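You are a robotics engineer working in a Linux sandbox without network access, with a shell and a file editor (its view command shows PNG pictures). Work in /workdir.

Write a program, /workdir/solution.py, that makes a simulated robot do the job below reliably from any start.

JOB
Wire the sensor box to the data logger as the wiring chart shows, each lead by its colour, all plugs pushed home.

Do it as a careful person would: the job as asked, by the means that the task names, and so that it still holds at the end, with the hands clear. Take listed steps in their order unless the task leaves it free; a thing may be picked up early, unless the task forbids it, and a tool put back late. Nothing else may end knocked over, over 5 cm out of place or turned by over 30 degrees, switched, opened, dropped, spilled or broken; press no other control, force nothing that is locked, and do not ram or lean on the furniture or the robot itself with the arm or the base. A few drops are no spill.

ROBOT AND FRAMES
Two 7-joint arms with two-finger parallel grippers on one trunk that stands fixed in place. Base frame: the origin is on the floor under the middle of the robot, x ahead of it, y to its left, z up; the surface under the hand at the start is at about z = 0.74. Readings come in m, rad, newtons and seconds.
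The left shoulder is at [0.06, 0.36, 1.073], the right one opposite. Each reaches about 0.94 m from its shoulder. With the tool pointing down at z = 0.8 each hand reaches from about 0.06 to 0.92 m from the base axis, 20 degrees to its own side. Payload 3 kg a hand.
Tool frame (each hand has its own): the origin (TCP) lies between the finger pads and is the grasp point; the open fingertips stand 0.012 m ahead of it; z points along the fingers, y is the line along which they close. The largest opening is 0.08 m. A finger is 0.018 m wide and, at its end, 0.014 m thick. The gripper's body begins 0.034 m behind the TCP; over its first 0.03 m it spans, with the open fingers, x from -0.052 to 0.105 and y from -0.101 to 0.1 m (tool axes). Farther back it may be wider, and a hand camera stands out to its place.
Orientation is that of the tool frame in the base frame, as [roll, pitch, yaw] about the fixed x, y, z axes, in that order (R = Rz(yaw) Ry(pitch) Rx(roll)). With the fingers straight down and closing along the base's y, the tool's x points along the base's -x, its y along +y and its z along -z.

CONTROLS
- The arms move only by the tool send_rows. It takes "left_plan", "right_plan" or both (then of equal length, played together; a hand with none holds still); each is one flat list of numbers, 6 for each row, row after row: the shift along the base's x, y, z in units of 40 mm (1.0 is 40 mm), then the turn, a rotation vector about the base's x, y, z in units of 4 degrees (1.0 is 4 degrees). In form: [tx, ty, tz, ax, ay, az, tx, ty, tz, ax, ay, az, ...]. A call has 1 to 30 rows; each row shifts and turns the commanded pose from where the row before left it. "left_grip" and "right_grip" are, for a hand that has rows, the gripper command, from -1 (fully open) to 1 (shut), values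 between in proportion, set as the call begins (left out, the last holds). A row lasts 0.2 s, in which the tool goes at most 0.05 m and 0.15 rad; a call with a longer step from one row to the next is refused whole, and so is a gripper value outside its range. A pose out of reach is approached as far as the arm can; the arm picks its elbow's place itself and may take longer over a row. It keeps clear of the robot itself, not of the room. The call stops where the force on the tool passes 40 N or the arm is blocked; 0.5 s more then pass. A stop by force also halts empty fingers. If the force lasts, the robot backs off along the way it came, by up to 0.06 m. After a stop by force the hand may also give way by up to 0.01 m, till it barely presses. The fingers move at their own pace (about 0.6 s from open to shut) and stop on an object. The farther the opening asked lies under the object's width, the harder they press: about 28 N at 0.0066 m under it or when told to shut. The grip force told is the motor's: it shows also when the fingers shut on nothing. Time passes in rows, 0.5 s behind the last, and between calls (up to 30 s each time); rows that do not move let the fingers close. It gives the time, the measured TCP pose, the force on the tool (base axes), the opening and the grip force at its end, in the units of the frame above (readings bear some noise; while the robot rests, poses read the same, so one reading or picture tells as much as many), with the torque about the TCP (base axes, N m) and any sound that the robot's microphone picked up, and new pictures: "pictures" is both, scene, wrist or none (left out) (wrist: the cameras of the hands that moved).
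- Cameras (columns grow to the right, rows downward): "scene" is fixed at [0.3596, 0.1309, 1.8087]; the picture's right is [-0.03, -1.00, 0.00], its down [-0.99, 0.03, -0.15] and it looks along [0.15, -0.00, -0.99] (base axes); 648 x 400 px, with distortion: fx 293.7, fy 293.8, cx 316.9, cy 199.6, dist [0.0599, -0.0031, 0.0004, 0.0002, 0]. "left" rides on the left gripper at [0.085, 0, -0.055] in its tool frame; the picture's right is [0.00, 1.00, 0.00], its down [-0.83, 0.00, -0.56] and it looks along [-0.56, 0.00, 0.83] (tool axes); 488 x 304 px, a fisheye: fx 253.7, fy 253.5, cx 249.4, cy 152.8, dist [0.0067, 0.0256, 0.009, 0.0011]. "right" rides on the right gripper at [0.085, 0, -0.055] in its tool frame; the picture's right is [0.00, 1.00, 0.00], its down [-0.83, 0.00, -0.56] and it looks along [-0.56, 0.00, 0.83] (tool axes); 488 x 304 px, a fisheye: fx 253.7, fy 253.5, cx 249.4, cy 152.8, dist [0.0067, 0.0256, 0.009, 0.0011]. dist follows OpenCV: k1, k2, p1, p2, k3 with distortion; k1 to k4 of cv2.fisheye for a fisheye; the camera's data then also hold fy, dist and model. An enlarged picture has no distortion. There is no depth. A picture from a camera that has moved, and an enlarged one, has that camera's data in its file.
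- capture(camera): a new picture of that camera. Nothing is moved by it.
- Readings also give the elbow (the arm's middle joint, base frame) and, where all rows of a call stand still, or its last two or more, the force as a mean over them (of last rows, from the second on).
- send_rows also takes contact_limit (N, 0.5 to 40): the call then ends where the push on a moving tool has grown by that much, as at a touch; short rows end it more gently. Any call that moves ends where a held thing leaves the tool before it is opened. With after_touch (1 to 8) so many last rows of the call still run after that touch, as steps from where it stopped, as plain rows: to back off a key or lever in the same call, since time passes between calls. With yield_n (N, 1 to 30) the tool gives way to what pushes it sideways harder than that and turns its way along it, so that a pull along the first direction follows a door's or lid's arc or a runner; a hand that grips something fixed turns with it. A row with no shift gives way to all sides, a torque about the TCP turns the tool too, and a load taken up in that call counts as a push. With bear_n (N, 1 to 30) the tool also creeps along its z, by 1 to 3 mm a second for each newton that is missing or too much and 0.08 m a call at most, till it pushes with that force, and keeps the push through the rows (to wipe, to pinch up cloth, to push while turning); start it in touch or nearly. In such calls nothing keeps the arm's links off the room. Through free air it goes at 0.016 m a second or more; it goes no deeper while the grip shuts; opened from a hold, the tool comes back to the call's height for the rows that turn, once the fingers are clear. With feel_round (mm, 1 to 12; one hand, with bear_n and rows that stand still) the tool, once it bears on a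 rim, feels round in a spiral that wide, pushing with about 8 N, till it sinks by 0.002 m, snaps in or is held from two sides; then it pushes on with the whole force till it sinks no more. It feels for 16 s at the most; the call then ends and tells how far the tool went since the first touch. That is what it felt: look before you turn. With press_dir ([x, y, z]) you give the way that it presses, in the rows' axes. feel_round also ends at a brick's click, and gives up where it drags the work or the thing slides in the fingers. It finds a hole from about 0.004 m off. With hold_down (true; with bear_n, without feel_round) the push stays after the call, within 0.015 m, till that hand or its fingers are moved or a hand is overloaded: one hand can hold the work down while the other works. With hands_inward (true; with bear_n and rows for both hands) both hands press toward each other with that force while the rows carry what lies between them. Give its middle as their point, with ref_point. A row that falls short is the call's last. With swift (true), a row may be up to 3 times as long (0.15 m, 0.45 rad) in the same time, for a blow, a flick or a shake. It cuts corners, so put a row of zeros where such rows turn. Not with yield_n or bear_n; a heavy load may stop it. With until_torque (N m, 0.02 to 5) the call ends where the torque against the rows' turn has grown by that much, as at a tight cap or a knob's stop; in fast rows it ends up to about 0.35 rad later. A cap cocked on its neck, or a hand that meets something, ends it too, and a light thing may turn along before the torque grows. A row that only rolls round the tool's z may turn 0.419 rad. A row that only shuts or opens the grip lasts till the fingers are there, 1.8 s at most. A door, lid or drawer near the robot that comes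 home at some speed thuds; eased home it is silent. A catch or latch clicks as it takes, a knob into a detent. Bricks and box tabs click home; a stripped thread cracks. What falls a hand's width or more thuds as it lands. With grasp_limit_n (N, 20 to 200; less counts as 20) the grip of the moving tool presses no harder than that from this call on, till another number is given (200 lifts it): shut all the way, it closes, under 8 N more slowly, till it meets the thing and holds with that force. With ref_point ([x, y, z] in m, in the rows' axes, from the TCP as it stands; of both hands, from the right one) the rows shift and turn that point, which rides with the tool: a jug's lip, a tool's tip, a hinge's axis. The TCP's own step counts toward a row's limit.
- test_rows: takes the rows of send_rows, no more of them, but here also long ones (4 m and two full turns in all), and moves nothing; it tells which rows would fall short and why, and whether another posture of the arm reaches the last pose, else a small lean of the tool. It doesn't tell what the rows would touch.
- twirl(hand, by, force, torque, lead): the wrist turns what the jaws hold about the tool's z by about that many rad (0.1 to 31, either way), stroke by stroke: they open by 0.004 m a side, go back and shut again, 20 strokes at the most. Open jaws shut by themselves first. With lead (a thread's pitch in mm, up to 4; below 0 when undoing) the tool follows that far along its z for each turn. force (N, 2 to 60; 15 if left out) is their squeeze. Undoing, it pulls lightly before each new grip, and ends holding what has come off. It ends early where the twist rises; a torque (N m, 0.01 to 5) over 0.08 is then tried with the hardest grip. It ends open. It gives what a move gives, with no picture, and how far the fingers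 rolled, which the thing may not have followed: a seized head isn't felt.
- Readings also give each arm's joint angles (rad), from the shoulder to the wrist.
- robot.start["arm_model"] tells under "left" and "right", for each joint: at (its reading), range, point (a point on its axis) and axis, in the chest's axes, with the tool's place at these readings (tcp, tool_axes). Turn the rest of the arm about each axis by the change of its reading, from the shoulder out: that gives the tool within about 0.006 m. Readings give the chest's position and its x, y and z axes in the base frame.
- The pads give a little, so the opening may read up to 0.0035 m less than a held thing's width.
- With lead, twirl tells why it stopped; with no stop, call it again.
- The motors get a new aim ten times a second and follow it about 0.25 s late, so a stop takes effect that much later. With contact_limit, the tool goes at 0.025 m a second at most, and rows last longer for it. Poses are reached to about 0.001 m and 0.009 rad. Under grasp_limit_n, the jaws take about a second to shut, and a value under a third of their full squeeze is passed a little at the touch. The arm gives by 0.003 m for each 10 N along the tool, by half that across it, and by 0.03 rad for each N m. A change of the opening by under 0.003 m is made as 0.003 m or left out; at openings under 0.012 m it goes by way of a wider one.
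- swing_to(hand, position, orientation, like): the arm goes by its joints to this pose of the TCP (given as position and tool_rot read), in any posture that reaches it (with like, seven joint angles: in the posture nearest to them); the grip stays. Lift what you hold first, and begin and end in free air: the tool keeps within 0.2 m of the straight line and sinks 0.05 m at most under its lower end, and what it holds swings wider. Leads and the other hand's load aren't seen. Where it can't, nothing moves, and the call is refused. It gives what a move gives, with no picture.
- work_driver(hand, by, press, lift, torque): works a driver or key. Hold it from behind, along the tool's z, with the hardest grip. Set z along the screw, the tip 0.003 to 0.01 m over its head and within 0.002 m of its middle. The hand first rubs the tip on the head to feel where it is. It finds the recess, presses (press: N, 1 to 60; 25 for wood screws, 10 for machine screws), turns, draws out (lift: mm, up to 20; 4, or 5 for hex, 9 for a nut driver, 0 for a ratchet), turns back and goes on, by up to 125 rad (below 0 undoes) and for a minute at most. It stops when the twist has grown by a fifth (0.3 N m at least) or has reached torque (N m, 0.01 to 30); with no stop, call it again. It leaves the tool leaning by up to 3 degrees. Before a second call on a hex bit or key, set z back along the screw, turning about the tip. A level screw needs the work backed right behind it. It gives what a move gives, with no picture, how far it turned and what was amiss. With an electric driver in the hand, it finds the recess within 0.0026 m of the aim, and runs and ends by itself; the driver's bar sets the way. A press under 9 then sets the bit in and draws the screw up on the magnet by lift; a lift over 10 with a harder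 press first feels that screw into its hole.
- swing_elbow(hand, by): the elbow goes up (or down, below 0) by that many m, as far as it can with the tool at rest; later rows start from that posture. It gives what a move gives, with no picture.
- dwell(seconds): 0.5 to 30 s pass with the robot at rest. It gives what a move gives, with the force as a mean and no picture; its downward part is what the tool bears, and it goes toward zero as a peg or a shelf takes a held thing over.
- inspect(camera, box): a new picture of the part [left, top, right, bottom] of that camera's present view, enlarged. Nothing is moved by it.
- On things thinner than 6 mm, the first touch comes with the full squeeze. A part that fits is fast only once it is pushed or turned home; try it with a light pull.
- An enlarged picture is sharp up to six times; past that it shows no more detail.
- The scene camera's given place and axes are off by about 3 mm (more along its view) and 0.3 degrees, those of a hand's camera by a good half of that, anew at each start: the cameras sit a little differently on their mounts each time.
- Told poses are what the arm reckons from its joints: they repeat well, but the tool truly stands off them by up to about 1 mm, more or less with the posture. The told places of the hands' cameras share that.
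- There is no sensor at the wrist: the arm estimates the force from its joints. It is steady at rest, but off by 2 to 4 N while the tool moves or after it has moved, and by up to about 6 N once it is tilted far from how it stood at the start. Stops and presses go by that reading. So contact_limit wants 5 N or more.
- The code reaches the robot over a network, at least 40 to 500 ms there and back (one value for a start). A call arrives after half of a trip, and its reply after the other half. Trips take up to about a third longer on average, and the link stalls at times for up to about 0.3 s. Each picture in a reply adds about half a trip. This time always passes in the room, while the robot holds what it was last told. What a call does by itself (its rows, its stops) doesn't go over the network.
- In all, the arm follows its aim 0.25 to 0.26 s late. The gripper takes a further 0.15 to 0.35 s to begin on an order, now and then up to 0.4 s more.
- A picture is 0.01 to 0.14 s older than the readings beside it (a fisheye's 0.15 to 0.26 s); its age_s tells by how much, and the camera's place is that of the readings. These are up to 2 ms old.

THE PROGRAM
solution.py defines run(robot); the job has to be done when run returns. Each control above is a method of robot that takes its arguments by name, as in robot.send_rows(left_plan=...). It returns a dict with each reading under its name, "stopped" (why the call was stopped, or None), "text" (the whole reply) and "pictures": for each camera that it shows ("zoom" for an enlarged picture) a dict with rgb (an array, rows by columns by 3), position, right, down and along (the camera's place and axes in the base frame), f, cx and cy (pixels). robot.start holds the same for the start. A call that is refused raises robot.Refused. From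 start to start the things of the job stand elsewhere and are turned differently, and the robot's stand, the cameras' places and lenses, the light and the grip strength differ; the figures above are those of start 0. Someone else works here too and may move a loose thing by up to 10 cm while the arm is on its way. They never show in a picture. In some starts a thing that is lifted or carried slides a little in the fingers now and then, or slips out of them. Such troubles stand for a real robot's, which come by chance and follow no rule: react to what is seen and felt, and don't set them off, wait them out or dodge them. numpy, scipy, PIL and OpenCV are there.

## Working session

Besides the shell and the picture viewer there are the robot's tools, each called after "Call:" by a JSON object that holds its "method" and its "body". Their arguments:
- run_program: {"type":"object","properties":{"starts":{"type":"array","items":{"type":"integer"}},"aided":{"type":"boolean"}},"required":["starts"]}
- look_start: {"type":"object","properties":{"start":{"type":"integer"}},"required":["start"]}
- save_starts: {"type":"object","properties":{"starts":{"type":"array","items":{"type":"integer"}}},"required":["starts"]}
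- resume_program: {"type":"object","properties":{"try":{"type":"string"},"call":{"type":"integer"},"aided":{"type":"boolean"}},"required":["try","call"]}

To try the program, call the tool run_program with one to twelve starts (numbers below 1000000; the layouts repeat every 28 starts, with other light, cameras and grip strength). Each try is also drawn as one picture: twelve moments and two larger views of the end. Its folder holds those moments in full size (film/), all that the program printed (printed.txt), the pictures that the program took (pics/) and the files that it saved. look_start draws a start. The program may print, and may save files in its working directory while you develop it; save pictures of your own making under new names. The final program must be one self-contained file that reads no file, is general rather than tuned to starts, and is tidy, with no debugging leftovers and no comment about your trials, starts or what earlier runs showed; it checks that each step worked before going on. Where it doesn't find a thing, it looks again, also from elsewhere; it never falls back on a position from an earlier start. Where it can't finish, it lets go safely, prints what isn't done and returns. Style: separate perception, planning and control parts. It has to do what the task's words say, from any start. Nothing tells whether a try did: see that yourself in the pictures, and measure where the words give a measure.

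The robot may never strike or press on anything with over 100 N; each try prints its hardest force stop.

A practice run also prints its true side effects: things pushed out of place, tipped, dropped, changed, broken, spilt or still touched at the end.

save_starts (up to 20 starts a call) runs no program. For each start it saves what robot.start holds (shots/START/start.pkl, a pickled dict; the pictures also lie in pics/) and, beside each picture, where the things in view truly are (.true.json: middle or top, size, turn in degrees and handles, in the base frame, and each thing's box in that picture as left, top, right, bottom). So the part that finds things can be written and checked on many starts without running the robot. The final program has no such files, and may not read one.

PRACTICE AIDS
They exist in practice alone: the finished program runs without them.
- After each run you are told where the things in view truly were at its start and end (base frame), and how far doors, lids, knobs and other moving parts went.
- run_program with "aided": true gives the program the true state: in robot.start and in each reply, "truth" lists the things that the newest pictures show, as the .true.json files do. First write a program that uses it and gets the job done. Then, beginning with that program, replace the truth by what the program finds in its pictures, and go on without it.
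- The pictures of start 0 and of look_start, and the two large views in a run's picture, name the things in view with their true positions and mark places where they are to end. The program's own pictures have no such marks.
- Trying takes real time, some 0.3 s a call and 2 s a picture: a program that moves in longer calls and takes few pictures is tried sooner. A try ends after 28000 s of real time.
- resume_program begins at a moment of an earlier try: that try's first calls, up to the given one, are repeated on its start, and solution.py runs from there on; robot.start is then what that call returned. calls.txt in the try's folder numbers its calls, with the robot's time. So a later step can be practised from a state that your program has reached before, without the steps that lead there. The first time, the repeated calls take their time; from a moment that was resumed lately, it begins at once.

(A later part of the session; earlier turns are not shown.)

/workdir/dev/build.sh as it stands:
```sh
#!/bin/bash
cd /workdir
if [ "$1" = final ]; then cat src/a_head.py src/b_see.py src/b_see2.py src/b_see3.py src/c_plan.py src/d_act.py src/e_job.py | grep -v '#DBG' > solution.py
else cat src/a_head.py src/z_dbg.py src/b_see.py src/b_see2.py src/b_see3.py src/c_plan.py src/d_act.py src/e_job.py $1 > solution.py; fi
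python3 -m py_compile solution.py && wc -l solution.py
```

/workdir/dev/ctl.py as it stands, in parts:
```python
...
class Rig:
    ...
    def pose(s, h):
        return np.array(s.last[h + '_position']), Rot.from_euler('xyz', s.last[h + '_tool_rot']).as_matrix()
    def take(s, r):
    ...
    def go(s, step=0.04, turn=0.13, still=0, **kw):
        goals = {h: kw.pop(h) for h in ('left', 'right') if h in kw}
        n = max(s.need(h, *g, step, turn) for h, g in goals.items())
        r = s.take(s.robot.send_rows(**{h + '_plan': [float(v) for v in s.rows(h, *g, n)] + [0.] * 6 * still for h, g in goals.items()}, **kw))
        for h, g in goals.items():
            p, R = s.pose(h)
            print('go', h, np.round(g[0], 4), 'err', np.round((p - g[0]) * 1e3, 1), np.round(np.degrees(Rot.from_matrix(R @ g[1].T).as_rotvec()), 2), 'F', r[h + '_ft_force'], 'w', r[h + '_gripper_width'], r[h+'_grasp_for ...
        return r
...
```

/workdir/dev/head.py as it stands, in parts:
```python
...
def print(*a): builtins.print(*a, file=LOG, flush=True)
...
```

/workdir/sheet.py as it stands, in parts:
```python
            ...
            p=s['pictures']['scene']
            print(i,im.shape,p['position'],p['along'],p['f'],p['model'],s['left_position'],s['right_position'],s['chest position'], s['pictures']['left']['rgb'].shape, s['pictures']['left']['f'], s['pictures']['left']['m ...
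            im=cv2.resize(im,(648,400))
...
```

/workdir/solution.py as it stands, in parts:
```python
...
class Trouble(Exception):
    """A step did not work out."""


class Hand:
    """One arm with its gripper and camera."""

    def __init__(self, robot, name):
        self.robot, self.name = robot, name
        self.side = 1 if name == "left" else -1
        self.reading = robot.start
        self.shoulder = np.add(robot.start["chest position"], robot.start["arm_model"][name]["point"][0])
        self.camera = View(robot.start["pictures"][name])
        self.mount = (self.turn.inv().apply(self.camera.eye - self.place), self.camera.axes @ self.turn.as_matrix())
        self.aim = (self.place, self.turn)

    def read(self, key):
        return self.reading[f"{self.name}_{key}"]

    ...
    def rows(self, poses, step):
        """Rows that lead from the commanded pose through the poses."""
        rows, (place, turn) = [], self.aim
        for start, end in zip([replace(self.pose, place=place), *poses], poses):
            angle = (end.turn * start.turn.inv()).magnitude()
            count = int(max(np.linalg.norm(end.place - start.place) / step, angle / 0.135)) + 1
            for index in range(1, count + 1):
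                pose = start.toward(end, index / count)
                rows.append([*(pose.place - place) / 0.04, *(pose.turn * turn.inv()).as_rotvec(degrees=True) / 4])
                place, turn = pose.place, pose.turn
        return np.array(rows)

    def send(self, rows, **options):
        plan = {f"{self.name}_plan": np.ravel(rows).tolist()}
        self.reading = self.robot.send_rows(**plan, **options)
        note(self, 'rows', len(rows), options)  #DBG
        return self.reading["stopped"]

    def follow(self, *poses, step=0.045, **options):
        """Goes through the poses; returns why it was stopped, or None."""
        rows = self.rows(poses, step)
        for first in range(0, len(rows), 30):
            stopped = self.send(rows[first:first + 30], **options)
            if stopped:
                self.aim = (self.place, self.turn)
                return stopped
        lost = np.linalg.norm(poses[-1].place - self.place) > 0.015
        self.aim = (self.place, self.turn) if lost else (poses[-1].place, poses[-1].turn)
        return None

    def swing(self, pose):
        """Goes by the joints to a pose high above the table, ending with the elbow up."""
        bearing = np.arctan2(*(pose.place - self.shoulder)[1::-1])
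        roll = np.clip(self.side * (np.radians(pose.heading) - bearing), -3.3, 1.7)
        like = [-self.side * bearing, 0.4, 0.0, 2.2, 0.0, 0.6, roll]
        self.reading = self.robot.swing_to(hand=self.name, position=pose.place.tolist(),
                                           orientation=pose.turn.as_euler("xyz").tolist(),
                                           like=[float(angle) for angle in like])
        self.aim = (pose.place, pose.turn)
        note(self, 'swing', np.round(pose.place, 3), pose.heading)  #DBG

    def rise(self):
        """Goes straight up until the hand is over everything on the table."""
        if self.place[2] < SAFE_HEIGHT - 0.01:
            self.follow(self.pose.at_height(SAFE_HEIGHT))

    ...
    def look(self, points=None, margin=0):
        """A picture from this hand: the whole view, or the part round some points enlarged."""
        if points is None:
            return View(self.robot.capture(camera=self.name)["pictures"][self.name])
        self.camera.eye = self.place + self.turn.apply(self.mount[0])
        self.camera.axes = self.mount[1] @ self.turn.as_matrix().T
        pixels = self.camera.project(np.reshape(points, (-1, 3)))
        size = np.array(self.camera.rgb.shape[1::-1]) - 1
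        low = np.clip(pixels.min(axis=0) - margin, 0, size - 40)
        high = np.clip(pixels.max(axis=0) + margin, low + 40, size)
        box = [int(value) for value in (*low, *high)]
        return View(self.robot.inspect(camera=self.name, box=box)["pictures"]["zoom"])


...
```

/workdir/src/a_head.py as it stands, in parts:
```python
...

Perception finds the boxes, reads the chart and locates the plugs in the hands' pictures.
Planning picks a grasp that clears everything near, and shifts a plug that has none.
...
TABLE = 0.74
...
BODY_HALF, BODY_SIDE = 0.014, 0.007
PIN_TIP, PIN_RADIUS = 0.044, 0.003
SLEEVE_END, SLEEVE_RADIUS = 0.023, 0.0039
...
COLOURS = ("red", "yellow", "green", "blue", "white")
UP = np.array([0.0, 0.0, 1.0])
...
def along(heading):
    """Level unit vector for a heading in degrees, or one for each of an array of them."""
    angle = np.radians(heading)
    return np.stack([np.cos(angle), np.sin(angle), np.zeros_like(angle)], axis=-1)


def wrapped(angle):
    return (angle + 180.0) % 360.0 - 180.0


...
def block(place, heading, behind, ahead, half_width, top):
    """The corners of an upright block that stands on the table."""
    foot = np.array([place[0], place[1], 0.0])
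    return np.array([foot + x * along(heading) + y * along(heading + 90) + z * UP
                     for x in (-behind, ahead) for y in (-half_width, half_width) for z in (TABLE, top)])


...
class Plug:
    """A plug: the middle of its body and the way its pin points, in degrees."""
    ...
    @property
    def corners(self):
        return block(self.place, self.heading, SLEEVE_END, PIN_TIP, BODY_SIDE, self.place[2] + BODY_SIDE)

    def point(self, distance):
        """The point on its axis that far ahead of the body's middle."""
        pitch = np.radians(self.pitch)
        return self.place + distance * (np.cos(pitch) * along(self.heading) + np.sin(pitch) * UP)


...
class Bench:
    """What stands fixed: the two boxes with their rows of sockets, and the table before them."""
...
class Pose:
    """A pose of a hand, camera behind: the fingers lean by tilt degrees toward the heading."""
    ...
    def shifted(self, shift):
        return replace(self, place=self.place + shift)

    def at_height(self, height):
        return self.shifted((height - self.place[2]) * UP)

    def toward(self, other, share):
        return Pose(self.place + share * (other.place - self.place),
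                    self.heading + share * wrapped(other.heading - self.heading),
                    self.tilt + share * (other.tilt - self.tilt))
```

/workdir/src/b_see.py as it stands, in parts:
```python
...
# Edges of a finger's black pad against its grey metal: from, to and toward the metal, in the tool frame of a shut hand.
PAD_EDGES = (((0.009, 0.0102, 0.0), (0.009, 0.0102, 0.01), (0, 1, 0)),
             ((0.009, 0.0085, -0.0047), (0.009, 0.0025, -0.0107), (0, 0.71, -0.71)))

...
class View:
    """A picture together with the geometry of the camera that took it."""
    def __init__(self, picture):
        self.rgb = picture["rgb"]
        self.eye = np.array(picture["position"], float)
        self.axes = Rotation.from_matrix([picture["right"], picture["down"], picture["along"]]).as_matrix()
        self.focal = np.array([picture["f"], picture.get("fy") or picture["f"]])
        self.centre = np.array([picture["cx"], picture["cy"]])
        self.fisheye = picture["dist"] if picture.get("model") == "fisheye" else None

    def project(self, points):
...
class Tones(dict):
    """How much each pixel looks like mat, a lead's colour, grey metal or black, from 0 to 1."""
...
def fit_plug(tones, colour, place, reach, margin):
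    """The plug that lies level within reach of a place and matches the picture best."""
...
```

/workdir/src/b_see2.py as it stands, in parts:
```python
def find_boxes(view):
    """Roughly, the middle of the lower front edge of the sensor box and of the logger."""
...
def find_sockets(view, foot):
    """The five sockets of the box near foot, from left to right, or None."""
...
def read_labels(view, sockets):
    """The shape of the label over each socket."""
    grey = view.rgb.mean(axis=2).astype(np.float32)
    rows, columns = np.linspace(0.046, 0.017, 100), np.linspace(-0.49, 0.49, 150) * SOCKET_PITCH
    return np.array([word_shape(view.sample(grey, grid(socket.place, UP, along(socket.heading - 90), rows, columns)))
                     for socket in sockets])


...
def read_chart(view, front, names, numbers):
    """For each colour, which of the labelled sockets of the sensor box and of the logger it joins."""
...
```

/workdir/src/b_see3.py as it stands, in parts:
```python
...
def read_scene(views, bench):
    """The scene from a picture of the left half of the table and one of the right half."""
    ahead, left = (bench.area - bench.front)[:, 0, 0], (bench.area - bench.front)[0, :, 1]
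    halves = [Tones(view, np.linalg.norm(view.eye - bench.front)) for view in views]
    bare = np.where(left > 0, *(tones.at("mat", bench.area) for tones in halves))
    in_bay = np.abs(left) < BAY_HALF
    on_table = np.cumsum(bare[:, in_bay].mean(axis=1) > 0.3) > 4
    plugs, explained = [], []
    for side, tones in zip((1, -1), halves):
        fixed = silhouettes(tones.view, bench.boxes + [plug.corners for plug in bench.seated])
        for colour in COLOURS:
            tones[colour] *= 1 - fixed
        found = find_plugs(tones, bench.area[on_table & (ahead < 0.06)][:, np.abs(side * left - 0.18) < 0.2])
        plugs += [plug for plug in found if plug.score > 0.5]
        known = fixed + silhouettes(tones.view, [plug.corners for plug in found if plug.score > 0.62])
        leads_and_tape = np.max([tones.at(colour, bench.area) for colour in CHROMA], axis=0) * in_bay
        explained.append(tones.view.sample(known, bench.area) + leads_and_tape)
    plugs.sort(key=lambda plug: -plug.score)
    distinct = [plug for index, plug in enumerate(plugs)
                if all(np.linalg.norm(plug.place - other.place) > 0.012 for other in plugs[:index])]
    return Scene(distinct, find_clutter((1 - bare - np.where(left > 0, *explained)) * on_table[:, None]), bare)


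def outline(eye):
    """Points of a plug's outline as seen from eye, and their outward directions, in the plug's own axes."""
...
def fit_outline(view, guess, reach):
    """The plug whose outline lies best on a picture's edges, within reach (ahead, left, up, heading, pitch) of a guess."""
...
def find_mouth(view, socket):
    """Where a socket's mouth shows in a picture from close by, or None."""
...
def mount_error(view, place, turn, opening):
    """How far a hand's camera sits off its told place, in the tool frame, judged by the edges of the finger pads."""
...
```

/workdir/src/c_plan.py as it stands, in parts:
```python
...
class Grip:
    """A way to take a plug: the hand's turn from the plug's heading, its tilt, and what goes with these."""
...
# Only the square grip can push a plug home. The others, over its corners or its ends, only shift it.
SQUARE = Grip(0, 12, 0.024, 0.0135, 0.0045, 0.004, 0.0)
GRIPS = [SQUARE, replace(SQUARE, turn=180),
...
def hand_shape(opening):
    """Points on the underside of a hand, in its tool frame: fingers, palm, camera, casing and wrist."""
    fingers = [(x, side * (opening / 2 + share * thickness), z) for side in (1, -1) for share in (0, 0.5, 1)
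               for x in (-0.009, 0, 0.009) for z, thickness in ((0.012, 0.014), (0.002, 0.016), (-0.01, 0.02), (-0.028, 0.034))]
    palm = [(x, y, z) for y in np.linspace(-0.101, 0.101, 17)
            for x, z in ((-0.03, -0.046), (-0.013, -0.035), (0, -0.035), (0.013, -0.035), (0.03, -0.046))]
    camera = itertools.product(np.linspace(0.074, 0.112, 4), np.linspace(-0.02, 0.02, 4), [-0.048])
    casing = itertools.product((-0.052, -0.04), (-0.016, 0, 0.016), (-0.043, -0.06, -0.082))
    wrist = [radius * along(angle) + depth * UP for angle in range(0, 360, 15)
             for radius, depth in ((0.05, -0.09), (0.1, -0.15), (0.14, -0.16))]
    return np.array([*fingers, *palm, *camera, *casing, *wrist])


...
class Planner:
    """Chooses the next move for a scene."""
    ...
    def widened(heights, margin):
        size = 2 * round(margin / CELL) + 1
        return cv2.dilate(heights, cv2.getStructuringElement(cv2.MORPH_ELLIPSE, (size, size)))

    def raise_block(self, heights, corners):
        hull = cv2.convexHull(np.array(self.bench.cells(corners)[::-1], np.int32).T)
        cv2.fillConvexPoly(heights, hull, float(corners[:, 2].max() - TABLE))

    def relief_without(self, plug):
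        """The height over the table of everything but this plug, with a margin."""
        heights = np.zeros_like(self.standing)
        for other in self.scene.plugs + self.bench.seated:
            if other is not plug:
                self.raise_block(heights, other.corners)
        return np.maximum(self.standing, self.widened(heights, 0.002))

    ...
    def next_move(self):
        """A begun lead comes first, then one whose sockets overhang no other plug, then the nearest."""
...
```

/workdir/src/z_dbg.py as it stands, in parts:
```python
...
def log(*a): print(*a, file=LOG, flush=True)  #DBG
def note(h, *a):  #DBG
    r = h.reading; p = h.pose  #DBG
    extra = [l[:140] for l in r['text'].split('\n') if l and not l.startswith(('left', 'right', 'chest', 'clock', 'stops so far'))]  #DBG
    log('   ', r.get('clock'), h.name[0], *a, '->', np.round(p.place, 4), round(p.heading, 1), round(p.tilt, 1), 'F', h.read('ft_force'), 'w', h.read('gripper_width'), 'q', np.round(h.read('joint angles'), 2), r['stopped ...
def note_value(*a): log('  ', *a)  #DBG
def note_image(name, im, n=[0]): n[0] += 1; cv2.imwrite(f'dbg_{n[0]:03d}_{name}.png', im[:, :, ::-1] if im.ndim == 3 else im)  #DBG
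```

View /workdir/v/m.png

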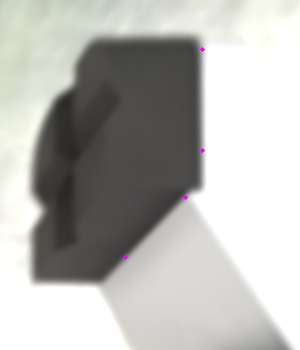

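```bash
cd /workdir; python3 - <<'E'
s=open('src/b_see.py').read()
s=s.replace('''(((0.009, 0.0102, 0.0), (0.009, 0.0102, 0.01), (0, 1, 0)),
             ((0.009, 0.0085, -0.0047), (0.009, 0.0025, -0.0107), (0, 0.71, -0.71)))''','''(((0.0077, 0.0102, -0.0009), (0.0077, 0.0102, 0.0091), (0, 1, 0)),
             ((0.0077, 0.0085, -0.0056), (0.0077, 0.0025, -0.0116), (0, 0.71, -0.71)))''')
open('src/b_see.py','w').write(s)
s=open('src/a_head.py').read()
s=s.replace('''    def corners(self):
        return block(self.place, self.heading, SLEEVE_END, PIN_TIP, BODY_SIDE, self.place[2] + BODY_SIDE)
''','''    def blocks(self):
        """Two blocks that enclose it: a thin one for its whole length and one for its body."""
        return [block(self.place, self.heading, behind, ahead, half, self.place[2] + half)
                for behind, ahead, half in ((SLEEVE_END, PIN_TIP, PIN_RADIUS), (BODY_HALF, BODY_HALF, BODY_SIDE))]
''')
open('src/a_head.py','w').write(s)
s=open('src/b_see3.py').read()
s=s.replace("bench.boxes + [plug.corners for plug in bench.seated]","sum((plug.blocks for plug in bench.seated), bench.boxes)")
s=s.replace("[plug.corners for plug in found if plug.score > 0.62]","sum((plug.blocks for plug in found if plug.score > 0.62), [])")
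s+='''

def find_again(view, plug):
    """A plug on the table, measured from close by, or None if it is not where it was."""
    found = fit_plug(Tones(view, np.linalg.norm(view.eye - plug.place)), plug.colour, plug.place, 0.008, 0.001)
    note_value('again', (found.place - plug.place).round(4), round(wrapped(found.heading - plug.heading), 1), round(float(found.score), 2))  #DBG
    return found if found.score > 0.5 and abs(wrapped(found.heading - plug.heading)) < 15 else None
'''
open('src/b_see3.py','w').write(s)
s=open('src/c_plan.py').read()
s=s.replace("SQUARE = Grip(0, 12, 0.024,","SQUARE = Grip(0, 12, 0.021,")
s=s.replace("((0.012, 0.014), (0.002, 0.016), (-0.01, 0.02), (-0.028, 0.034))","((0.012, 0.0145), (-0.003, 0.0145), (-0.02, 0.027))")
s=s.replace('''        for other in self.scene.plugs + self.bench.seated:
            if other is not plug:
                self.raise_block(heights, other.corners)
        return np.maximum(self.standing, self.widened(heights, 0.002))''','''        for other in self.scene.plugs + self.bench.seated:
            for corners in other.blocks if other is not plug else ():
                self.raise_block(heights, corners)
        return np.maximum(self.standing, heights)''')
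s=s.replace('"""The height over the table of everything but this plug, with a margin."""','"""The height over the table of everything but this plug."""')
open('src/c_plan.py','w').write(s)
E
cat > src/d_act.py <<'E'


# ---------------------------------------------------------------- control

SAFE_HEIGHT = 0.97
STILL = [0.0] * 6


class Trouble(Exception):
    """A step did not work out."""


class Hand:
    """One arm with its gripper and camera."""

    def __init__(self, robot, name):
        self.robot, self.name = robot, name
        self.side = 1 if name == "left" else -1
        self.reading = robot.start
        self.shoulder = np.add(robot.start["chest position"], robot.start["arm_model"][name]["point"][0])
        self.camera = View(robot.start["pictures"][name])
        self.mount = (self.turn.inv().apply(self.camera.eye - self.place), self.camera.axes @ self.turn.as_matrix())
        self.mount_error = mount_error(self.camera, self.place, self.turn, self.opening)
        self.aim = (self.place, self.turn)
        note_value('mount', name, self.mount_error.round(4))  #DBG

    def read(self, key):
        return self.reading[f"{self.name}_{key}"]

    @property
    def place(self):
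        return np.array(self.read("position"))

    @property
    def turn(self):
        return Rotation.from_euler("xyz", self.read("tool_rot"))

    @property
    def pose(self):
        x_axis = self.turn.apply([1.0, 0.0, 0.0])
        return Pose(self.place, np.degrees(np.arctan2(-x_axis[1], -x_axis[0])), -np.degrees(np.arcsin(x_axis[2])))

    @property
    def opening(self):
        return self.read("gripper_width")

    def call(self, control, **arguments):
        try:
            return getattr(self.robot, control)(**arguments)
        except self.robot.Refused as refusal:
            raise Trouble(f"the {self.name} arm refused: {refusal}") from refusal

    def rows(self, poses, step):
        """Rows that lead from the commanded pose through the poses."""
        rows, (place, turn) = [], self.aim
        for start, end in zip([replace(self.pose, place=place), *poses], poses):
            angle = (end.turn * start.turn.inv()).magnitude()
            count = int(max(np.linalg.norm(end.place - start.place) / step, angle / 0.135)) + 1
            for index in range(1, count + 1):
                pose = start.toward(end, index / count)
                rows.append([*(pose.place - place) / 0.04, *(pose.turn * turn.inv()).as_rotvec(degrees=True) / 4])
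                place, turn = pose.place, pose.turn
        return np.array(rows)

    def reaches(self, poses):
        """Whether the arm could follow the poses from where it stands."""
        rows = self.rows(poses, 1.0)
        rows = np.array([part.sum(axis=0) for part in np.array_split(rows, min(len(rows), 30))])
        text = self.call("test_rows", **{f"{self.name}_plan": rows.ravel().tolist()})["text"]
        note_value('test', text[:200])  #DBG
        return "fall short" not in text

    def send(self, rows, opening=None, **options):
        if opening is not None:
            options[f"{self.name}_grip"] = 1.0 - opening / 0.04
        self.reading = self.call("send_rows", **{f"{self.name}_plan": np.ravel(rows).tolist()}, **options)
        note(self, 'rows', len(rows), options or '')  #DBG
        return self.reading["stopped"]

    def follow(self, *poses, step=0.045, **options):
        """Goes through the poses; returns why it was stopped, or None."""
        rows = self.rows(poses, step)
        for first in range(0, len(rows), 30):
            stopped = self.send(rows[first:first + 30], **options)
            if stopped:
                self.aim = (self.place, self.turn)
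                return stopped
        lost = np.linalg.norm(poses[-1].place - self.place) > 0.015
        self.aim = (self.place, self.turn) if lost else (poses[-1].place, poses[-1].turn)
        return None

    def go(self, *poses, **options):
        """Goes through the poses, and makes sure that it got to the last."""
        stopped = self.follow(*poses, **options)
        if stopped or np.linalg.norm(poses[-1].place - self.place) > 0.004 \
                or (poses[-1].turn * self.turn.inv()).magnitude() > 0.04:
            raise Trouble(stopped or f"the {self.name} hand fell short")

    def feel(self, pose, limit=5):
        """Goes slowly toward a pose until it touches something; returns how far short it stopped."""
        self.follow(pose, step=0.002, contact_limit=limit)
        return np.linalg.norm(pose.place - self.place)

    def press(self, direction, force, seconds, **options):
        """Pushes with a set force; returns whether a plug was heard to snap in."""
        self.send([STILL] * round(seconds / 0.2), bear_n=force, press_dir=direction.tolist(), **options)
        self.aim = (self.place, self.turn)
        return "snap" in self.reading["text"]

    def set_opening(self, opening):
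        self.send([STILL], opening=opening)

    def swing(self, pose):
        """Goes by the joints to a pose high above the table, ending with the elbow up."""
        bearing = np.arctan2(*(pose.place - self.shoulder)[1::-1])
        roll = np.radians(wrapped(self.side * (pose.heading - np.degrees(bearing)) + 45) - 45)
        like = [-self.side * bearing, 0.4, 0.0, 2.2, 0.0, 0.6, np.clip(roll, -3.3, 1.7)]
        self.reading = self.call("swing_to", hand=self.name, position=pose.place.tolist(),
                                 orientation=pose.turn.as_euler("xyz").tolist(), like=[float(angle) for angle in like])
        self.aim = (pose.place, pose.turn)
        note(self, 'swing')  #DBG

    def rise(self):
        """Goes straight up until the hand is over everything on the table."""
        if self.place[2] < SAFE_HEIGHT - 0.01:
            self.follow(self.pose.at_height(SAFE_HEIGHT))

    def park(self):
        self.rise()
        self.swing(Pose(np.array([0.38, 0.52 * self.side, 1.12]), 20 * self.side, -15))

    def look(self, points=None, margin=0):
        """A picture from this hand: the whole view, or the part round some points enlarged."""
        if points is None:
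            view = View(self.call("capture", camera=self.name)["pictures"][self.name])
        else:
            self.camera.eye = self.place + self.turn.apply(self.mount[0] + self.mount_error)
            self.camera.axes = self.mount[1] @ self.turn.as_matrix().T
            pixels = self.camera.project(np.reshape(points, (-1, 3)))
            size = np.array(self.camera.rgb.shape[1::-1]) - 1
            low = np.clip(pixels.min(axis=0) - margin, 0, size - 40)
            high = np.clip(pixels.max(axis=0) + margin, low + 40, size)
            view = View(self.call("inspect", camera=self.name, box=[int(v) for v in (*low, *high)])["pictures"]["zoom"])
        view.eye += self.turn.apply(self.mount_error)
        return view


def relative(plug, old, new):
    """A plug that a hand holds at the old pose, as it stands at the new one."""
    turn = new.turn * old.turn.inv()
    x, y, z = turn.apply(plug.point(1.0) - plug.place)
    return replace(plug, place=new.place + turn.apply(plug.place - old.place),
                   heading=np.degrees(np.arctan2(y, x)), pitch=np.degrees(np.arcsin(z)))


def take(hand, plug, grip):
    """From over a plug, comes down on it and grips it."""
    pose = grip.pose(plug)
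    hand.go(pose.shifted(0.02 * UP))
    depth = 0.004 if abs(grip.turn) == 90 else 0.0
    short = hand.feel(pose.shifted(-depth * UP))
    if short > depth + 0.006:
        raise Trouble("the fingers met something over the plug")
    if hand.reading["stopped"]:
        hand.follow(pose.at_height(hand.place[2] + 0.001))
    hand.set_opening(0.0)
    if not 0.011 < hand.opening < grip.width + 0.0025:
        raise Trouble("the fingers did not get the plug")


def lay_down(hand, pose, opening):
    """Lowers the held plug until it lies on the table, and lets go."""
    hand.follow(pose.shifted(0.012 * UP), step=0.02)
    hand.feel(pose)
    hand.set_opening(opening)


def measure_held(hand, expected, socket):
    """The plug as it sits in the fingers, and the socket's mouth as the same picture shows it."""
    view = hand.look([expected.point(-SLEEVE_END), expected.point(PIN_TIP), socket.place], 14)
    held = fit_outline(view, expected, (0, 0.002, 0.006, 4, 15))
    note_value('held', 'tip', ((held.point(PIN_TIP) - expected.point(PIN_TIP)) * 1e3).round(1), 'head', round(held.heading - expected.heading, 1), 'pitch', round(held.pitch - expected.pitch, 1), round(float(held.score), 2))  #DBG
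    note_image('held', note_outline(view, held))  #DBG
    if held.score < 0.5 or abs(held.pitch - expected.pitch) > 9:
        raise Trouble("the plug has slid in the fingers")
    mouth = find_mouth(view, socket)
    left = along(socket.heading + 90)
    return held, socket.place if mouth is None else socket.place + left * ((mouth - socket.place) @ left)


def push_home(hand, flush):
    """Pushes a plug whose pin is in its socket until the hand stands at flush and can go no farther."""
    ahead = along(flush.heading)
    snapped = hand.press(ahead, 30, 3.0)
    if not snapped and (flush.place - hand.place) @ ahead > 0.003:
        snapped = hand.press(ahead, 30, 3.0)
    note_value('home', snapped, ((hand.place - flush.place) * 1e3).round(1))  #DBG
    if not snapped and (flush.place - hand.place) @ ahead > 0.003:
        raise Trouble("the plug did not go home")


def insert(hand, held, mouth, heading):
    """Lines the held plug up with a socket's mouth, finds the way in and pushes it home."""
    ahead, now = along(heading), hand.pose
    flush = Pose(now.place, now.heading + heading - held.heading, now.tilt - held.pitch)
    flush = flush.shifted(mouth - relative(held, now, flush).point(BODY_HALF))
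    pin = PIN_TIP - BODY_HALF
    before = flush.shifted(-(pin + 0.007) * ahead)
    hand.go(before.shifted(0.02 * UP - 0.008 * ahead), before.shifted(-0.005 * ahead), before, step=0.02)
    if hand.feel(flush.shifted(-0.012 * ahead), 6) > pin - 0.012 - 0.007:
        hand.press(ahead, 12, 1.0, feel_round=6)
        if (flush.place - hand.place) @ ahead > pin - 0.005:
            hand.follow(before.shifted(-0.01 * ahead), step=0.005)
            raise Trouble("the pin did not find the socket")
    push_home(hand, flush)
    hand.set_opening(SQUARE.opening)
E
cat > src/e_job.py <<'E'


class Job:
    """The whole task, step by step."""

    def __init__(self, robot):
        self.hands = {name: Hand(robot, name) for name in ("left", "right")}
        self.active = None
        self.bench = None
        self.failures = Counter()

    def bring(self, name, pose):
        """Takes one hand to a pose over the work, after the other has made room."""
        for hand in self.hands.values():
            if hand.name != name and self.active in (None, hand.name):
                hand.park()
        self.active = name
        hand = self.hands[name]
        hand.rise()
        hand.swing(pose.at_height(max(pose.place[2], SAFE_HEIGHT)))
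        if pose.place[2] < SAFE_HEIGHT:
            hand.go(pose)
        return hand

    def locate_boxes(self):
        for name, x, y in (("left", 0.42, 0.04), ("right", 0.52, -0.15), ("left", 0.52, 0.25), ("right", 0.35, 0.0)):
            feet = find_boxes(self.bring(name, Pose(np.array([x, y, 1.1]), 0, 12)).look())
            if feet:
                return feet
        raise Trouble("the boxes were not found")

    def study_box(self, name, foot):
        """The sockets of the box near foot and the shapes of their labels."""
        for shift in ([0, 0, 0], [0.03, 0.01, 0], [-0.04, -0.01, 0]):
            hand = self.bring(name, Pose(foot + shift + [-0.07, 0, 0.17], 0, 12))
            view = hand.look([foot + shift + [0, y, z] for y in (-0.135, 0.135) for z in (0.02, 0.095)])
            sockets = find_sockets(view, foot + shift)
            if sockets:
                return sockets, read_labels(view, sockets)
        raise Trouble("the sockets were not found")

    def survey(self):
        """Finds the sockets and learns from the chart which lead belongs in each."""
        feet = self.locate_boxes()
        (sensor, names), (logger, numbers) = (self.study_box(name, foot) for name, foot in zip(self.hands, feet))
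        self.bench = Bench([sensor, logger])
        front = self.bench.front
        for name, shift, tilt in (("right", 0.0, 38), ("left", 0.1, 42), ("right", -0.1, 42)):
            hand = self.bring(name, Pose(front + [-0.1, shift, 0.38], 0, tilt))
            view = hand.look([front + [x, y, z] for x, z in ((0.22, 0.09), (0.33, 0.39)) for y in (-0.32, 0.32)])
            wiring = read_chart(view, front, names, numbers)
            if wiring:
                for colour, (channel, number) in wiring.items():
                    sensor[channel].colour = logger[number].colour = colour
                return
        raise Trouble("the chart could not be read")

    def look_over(self, shift=0.0):
        """The scene on the table, seen from over its middle or from that far to the left."""
        front = self.bench.front
        hand = self.bring(self.active, Pose(front + [-0.13, shift, 0.367], 0, -13))
        if hand.opening < 0.07:
            hand.set_opening(0.08)
        views = [hand.look([front + [x, side * y, 0] for x in (-0.33, 0.06) for y in (-0.03, 0.48)]) for side in (1, -1)]
        scene = read_scene(views, self.bench)
        note_scene(self, views, scene)  #DBG
        wanted = Counter(socket.colour for socket in self.bench.sockets if not socket.filled)
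        scene.plugs = [plug for colour in COLOURS
                       for plug in [plug for plug in scene.plugs if plug.colour == colour][:wanted[colour]]]
        return scene

    def make(self, move):
        """Carries out one move."""
        grip, plug = move.grip, move.plug
        start = grip.pose(plug)
        hand = self.bring(move.hand, start.at_height(SAFE_HEIGHT))
        if not hand.reaches([start, *move.path] + ([SQUARE.pose(move.socket.plug)] if move.socket else [])):
            raise Trouble("the arm cannot follow the path")
        hand.go(start.shifted(0.065 * UP), opening=grip.opening)
        plug = find_again(hand.look([plug.point(-0.03), plug.point(0.05)], 35), plug)
        if plug is None:
            raise Trouble("the plug is no longer there")
        take(hand, plug, grip)
        taken = hand.pose
        if move.socket is None:
            hand.go(*move.path[:-1], step=0.025)
            lay_down(hand, move.path[-1].at_height(taken.place[2]), grip.opening)
            return
        hand.go(*move.path, step=0.025)
        held, mouth = measure_held(hand, relative(plug, taken, hand.pose), move.socket)
        insert(hand, held, mouth, move.socket.heading)
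        move.socket.filled = True

    def let_go(self):
        """Lays down whatever the working hand still holds."""
        hand = self.hands[self.active]
        if hand.read("grasp_force") > 5 and hand.opening > 0.003:
            lay_down(hand, SQUARE.pose(Plug("", hand.place * [1, 1, 0] + (TABLE + BODY_SIDE) * UP, hand.pose.heading)),
                     hand.opening + 0.009)

    def wire(self):
        shoulders = {name: hand.shoulder for name, hand in self.hands.items()}
        for _ in range(30):
            if all(socket.filled for socket in self.bench.sockets):
                return
            move = Planner(self.bench, self.look_over(), shoulders, self.failures).next_move()
            note_move(self, move)  #DBG
            if move is None:
                raise Trouble("no plug can be reached")
            try:
                self.make(move)
            except Trouble as trouble:
                note_trouble(move, trouble)  #DBG
                self.failures[move.kind] += 1
                self.let_go()


def run(robot):
    job = Job(robot)
    try:
        job.survey()
        job.wire()
    except Trouble as trouble:
        print("not done:", trouble)
    job.hands[job.active].park()
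    note_end(job)  #DBG
E
cat >> src/z_dbg.py <<'E'
STEPS = []  #DBG
def note_outline(v, p):  #DBG
    ax = Rotation.from_euler("ZY", [p.heading, -p.pitch], degrees=True); im = v.rgb.copy()  #DBG
    for u in v.project(p.place + ax.apply(outline(ax.inv().apply(v.eye - p.place))[0])): cv2.circle(im, tuple(int(x) for x in np.rint(u)), 2, (255, 0, 255), -1)  #DBG
    return im  #DBG
def note_scene(job, views, scene, n=[0]):  #DBG
    import pickle  #DBG
    n[0] += 1  #DBG
    pickle.dump(dict(rows=[[(s.place, s.heading, s.colour, s.filled) for s in r] for r in job.bench.rows], views=[v.__dict__ for v in views]), open(f'scene{n[0]:02d}.pkl', 'wb'))  #DBG
    f = job.bench.front  #DBG
    log('SCENE', n[0], ' '.join(f"{p.colour[0]}({(f[0]-p.place[0])*1e3:.0f},{(p.place[1]-f[1])*1e3:.0f},{p.heading:.0f}){p.score:.2f}" for p in sorted(scene.plugs, key=lambda p: p.colour)))  #DBG
def note_move(job, m):  #DBG
    if m is None: log('MOVE none'); STEPS.append('none'); return  #DBG
    f = job.bench.front; p = m.plug; e = m.path[-1]  #DBG
    s = f"{p.colour[0]}({(f[0]-p.place[0])*1e3:.0f},{(p.place[1]-f[1])*1e3:.0f},{p.heading:.0f}){m.hand[0].upper()}"  #DBG
    log('MOVE', s, 'insert' if m.socket else f"g{m.grip.turn}/{m.grip.tilt}", [(round((f[0]-q.place[0])*1e3), round((q.place[1]-f[1])*1e3), round(q.place[2]*1e3), round(wrapped(q.heading-m.grip.turn))) for q in m.path], f'cost {m.cost:.1f}')  #DBG
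    STEPS.append(p.colour[0].upper() if m.socket else f'{p.colour[0]}{abs(m.grip.turn)}')  #DBG
def note_trouble(m, t): log('TROUBLE', t); STEPS[-1] += f'!({str(t)[-28:]})'  #DBG
def note_end(job): print(' '.join(STEPS))  #DBG
E
dev/build.sh; python3 dev/t_plan.py 10 22 3 5 9 13
```

```text
1158 solution.py
10 10 10 0.2s r(31,-243,-89)L g90/28 n4 z0.88->(167,-160,-90) c1.5 | g(71,239,89)R g-90/12 n4 z0.88->(173,180,90) c1.0
22 10 10 0.3s r(15,-330,-94)R g90/28 n4 z0.92->(157,-142,-75) c2.3 | g(29,-207,-84)R g90/28 n4 z0.88->(157,-142,-75) c1.8 | w(128,-247,-89)R in z0.81 c0.7
3 10 10 0.3s r(112,252,98)L g-52/12 n4 z0.92->(192,199,75) c1.1 | g(69,-251,-85)R g128/12 n4 z0.88->(121,-202,-75) c0.5
5 10 10 0.4s g(76,-238,-90)R g128/12 n4 z0.79->(152,-181,-90) c0.9 | b(196,222,89)L g-52/12 n3 z0.79->(212,159,90) c1.3 | w(165,238,89)L g-90/22 n3 z0.79->(165,101,75) c1.7
9 10 10 0.7s g(59,214,88)L g-90/22 n3 z0.79->(155,121,75) c1.2 | b(190,264,90)R g-52/12 n3 z0.79->(222,199,75) c0.6 | w(157,-224,-91)L g0/12 n4 z0.92->(230,-175,-90) c0.8
13 10 10 1.2s r(119,-208,-90)L g0/12 n4 z0.79->(94,-118,-30) c0.5 | g(94,151,98)L g-128/12 n4 z0.79->(192,61,90) c0.9 | w(154,-214,-90)L g0/12 n4 z0.79->(192,-216,-60) c0.5
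```

Call:
{"method": "run_program", "body": {"starts": [0]}}

```text
start 0: the program ran to its end; ended at 686 s after 373 calls; force stops 3, the hardest at 51 N; side effects: none; picture: runs/016_start0/film.png
truly, at the start (base frame, m): red lead middle [0.472, 0.093, 0.743]; red plug middle [0.461, 0.352, 0.747], turned -91.0 degrees; red plug middle [0.483, -0.165, 0.747], turned -84.0 degrees; yellow lead middle [0.333, 0.119, 0.743]; yellow plug middle [0.328, 0.377, 0.747], turned -90.0 degrees; yellow plug middle [0.338, -0.14, 0.747], turned -85.0 degrees; white lead middle [0.423, 0.089, 0.743]; white plug middle [0.421, 0.347, 0.747], turned -70.0 degrees; white plug middle [0.425, -0.17, 0.747], turned -86.0 degrees; green lead middle [0.521, 0.035, 0.743]; green plug middle [0.51, 0.293, 0.747], turned -74.0 degrees; green plug middle [0.532, -0.224, 0.747], turned -80.0 degrees; blue lead middle [0.37, 0.075, 0.743]; blue plug middle [0.366, 0.333, 0.747], turned -82.0 degrees; blue plug middle [0.374, -0.184, 0.747], turned -83.0 degrees; coil condenser middle [0.55, 0.473, 0.819], turned -180.0 degrees
truly, at the end (base frame, m): red lead middle [0.483, 0.134, 0.756]; red plug middle [0.581, 0.312, 0.78], turned -87.0 degrees; red plug middle [0.581, -0.046, 0.78], turned 99.0 degrees; yellow lead middle [0.451, 0.159, 0.759]; yellow plug middle [0.581, 0.269, 0.78], turned -91.0 degrees; yellow plug middle [0.581, 0.04, 0.78], turned -143.0 degrees; white lead middle [0.482, 0.048, 0.756]; white plug middle [0.581, 0.226, 0.78], turned -79.0 degrees; white plug middle [0.582, -0.132, 0.78], turned -132.0 degrees; green lead middle [0.448, 0.079, 0.762]; green plug middle [0.581, 0.183, 0.78], turned 91.0 degrees; green plug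 middle [0.581, -0.003, 0.78], turned 13.0 degrees; blue lead middle [0.455, 0.038, 0.756]; blue plug middle [0.581, 0.14, 0.78], turned -73.0 degrees; blue plug middle [0.581, -0.089, 0.78], turned 20.0 degrees; dropping funnel middle [0.43, 0.469, 0.808], turned -180.0 degrees
g128 g90 r52 r0 r0 r128 R R!( pin did not find the socket) R w52 W W b52 B!(pose is now the measured one) B B G G Y Y
```

```bash
cd /workdir; grep -v -e swing -e ' rows ' -e 'test every' -e '   chart' runs/016_start0/log.txt | cut -c1-215 | grep -v SCENE
```

```text
   mount left [ 0.0015  0.0013 -0.0015]
   mount right [ 0.0008  0.0024 -0.0006]
   boxes [0.585 0.23  0.74 ] [ 0.585 -0.045  0.74 ] 0.9782247 0.58967507
   sockets [ 0.5854  0.2262 -0.1252  0.0432] 0.9121496
   sockets [ 0.5836 -0.0459  0.1633  0.0429] 0.766902
MOVE g(75,193,92)L g-128/12 [(77, 194, 790, 92), (202, 41, 790, 90), (202, 41, 758, 90)] cost 0.9
   again [ 0.0019 -0.001   0.    ] -0.9 0.94
MOVE g(65,-274,-95)R g-90/12 [(62, -274, 880, -95), (127, -200, 880, -90), (127, -200, 763, -90)] cost 1.3
   again [-0.     -0.0013  0.    ] -2.5 0.9
MOVE r(103,-245,-87)R g52/12 [(105, -244, 790, -87), (82, -161, 790, -15), (82, -161, 758, -15)] cost 0.8
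   again [0.0006 0.0002 0.    ] 1.0 0.92
MOVE r(123,221,102)R g0/12 [(122, 217, 790, 102), (94, 238, 790, 30), (94, 238, 758, 30)] cost 1.2
   again [-0.0007 -0.0008  0.    ] 1.4 0.77
MOVE r(66,-196,-26)L g0/12 [(70, -194, 880, -26), (214, -280, 880, -26), (104, -218, 880, -30), (104, -218, 758, -30)] cost 0.2
   again [-0.0002  0.0006  0.    ] 0.8 0.91
MOVE r(99,149,81)L g-128/12 [(100, 151, 790, 81), (131, 182, 790, 60), (131, 182, 758, 60)] cost 0.5
   again [ 0.0009 -0.0012  0.    ] -1.0 0.94
MOVE r(98,-221,-7)R insert [(102, -220, 810, -7), (161, -137, 810, 0), (161, -137, 810, 0)] cost 0.0
   again [ 0.0007 -0.0004  0.    ] 0.6 0.77
   held tip [-0.3 -0.3 -1.2] head -0.7 pitch -1.7 0.63
   mouth [-0.02  -0.008  0.   ] 0.0
   home True [ 2.4  0.7 -0.6]
MOVE r(130,182,61)L insert [(132, 179, 810, 61), (159, 223, 810, 0), (159, 223, 810, 0)] cost 0.1
   again [ 0.0019 -0.0006  0.    ] -1.5 0.84
   held tip [ 1.4 -0.5  9.2] head 0.1 pitch 8.4 0.6
   mouth [-0.0205  0.0076  0.    ] 0.19
TROUBLE the pin did not find the socket
MOVE r(58,225,15)L insert [(62, 224, 810, 15), (159, 223, 810, 0), (159, 223, 810, 0)] cost 0.6
   again [-0.     -0.0012  0.    ] -0.9 0.96
   held tip [0.2 0.3 1. ] head 0.3 pitch 1.4 0.58
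   mouth [-0.02  -0.008  0.   ] 0.0
   home True [ 0.1 -0.4  0.1]
MOVE w(196,-247,-98)L g-52/12 [(194, -246, 790, -98), (129, -218, 790, -75), (129, -218, 758, -75)] cost 0.5
   again [ 0.0006 -0.0006  0.    ] -0.9 0.83
MOVE w(131,-223,-92)L insert [(131, -219, 810, -92), (161, -222, 810, 0), (161, -222, 810, 0)] cost 0.0
   again [ 0.0008 -0.0013  0.    ] 0.3 0.96
   held tip [-0.1  0.3 -0.4] head -0.1 pitch -0.7 0.64
   mouth [-0.02  -0.008  0.   ] 0.19
   home True [ 1.9 -0.9 -0.2]
MOVE w(172,198,87)R insert [(173, 194, 810, 87), (159, 136, 810, 0), (159, 136, 810, 0)] cost 0.5
   again [-0.0015 -0.0037  0.    ] -1.4 0.78
   held tip [-0.1  0.5 -0.5] head 0.0 pitch 0.3 0.62
   mouth [-0.02  -0.008  0.   ] 0.0
   home True [-1.3  0.8 -1.2]
MOVE b(216,-266,-91)L g52/12 [(217, -265, 790, -91), (182, -239, 790, -90), (182, -239, 758, -90)] cost 0.4
   again [0.0015 0.0004 0.    ] 1.7 0.94
MOVE b(180,-241,-87)L insert [(181, -237, 810, -87), (161, -179, 810, 0), (161, -179, 810, 0)] cost 0.0
   again [ 0.0012 -0.0018  0.    ] -0.0 0.98
TROUBLE stopped in row 6 (left hand): the held thing left the tool; the commanded pose is now the measured one
MOVE b(218,246,90)R insert [(218, 241, 810, 90), (159, 50, 810, 0), (159, 50, 810, 0)] cost 0.2
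   again [-0.0008 -0.0021  0.    ] -1.3 0.82
   held tip [0.1 0.2 0.3] head 0.2 pitch 1.2 0.6
   mouth [-0.02  -0.008  0.   ] 0.0
   home True [ 0.3  1.2 -0.5]
MOVE b(153,-297,-90)L insert [(153, -292, 810, -90), (161, -179, 810, 0), (161, -179, 810, 0)] cost 0.7
   again [ 0.0011 -0.0007  0.    ] -0.3 1.0
   held tip [-0.1 -1.  -0.6] head -0.5 pitch -1.2 0.6
   mouth [-0.021  0.005  0.   ] 0.19
   home True [ 2.3 -0.9 -0.1]
MOVE g(234,-158,7)R insert [(238, -159, 810, 7), (161, -94, 810, 0), (161, -94, 810, 0)] cost 0.0
   again [-0.0002 -0.0006  0.    ] -0.7 0.83
   held tip [-0.2  0.3 -1. ] head 0.4 pitch -0.9 0.54
   mouth [-0.0215  0.0074  0.    ] 0.19
   home True [ 1.6  0.8 -0.5]
MOVE g(262,80,46)R insert [(265, 77, 810, 46), (159, 93, 810, 0), (159, 93, 810, 0)] cost 0.1
   again [-0.001   0.0002  0.    ] -1.9 0.77
   held tip [ 1.3 -0.6  7.5] head -0.4 pitch 6.9 0.54
   mouth [-0.02  -0.008  0.   ] 0.0
   home True [6.7 0.9 5.6]
MOVE y(249,-220,-79)L insert [(250, -216, 810, -79), (161, -51, 810, 0), (161, -51, 810, 0)] cost 0.0
   again [ 0.0008 -0.      0.    ] 0.2 0.99
   held tip [ 0.2 -0.8  1.1] head -0.2 pitch 1.5 0.64
   mouth [-0.02  -0.008  0.   ] 0.0
   home True [ 1.7 -0.9  0.1]
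MOVE y(259,286,74)R insert [(260, 282, 810, 74), (159, 180, 810, 0), (159, 180, 810, 0)] cost 1.0
   again [-0.0004 -0.0024  0.    ] -1.8 0.86
   held tip [-0.  -0.4 -0.1] head -0.2 pitch 0.2 0.62
   mouth [-0.02  -0.008  0.   ] 0.0
   home True [ 2.1  0.6 -0.9]
```

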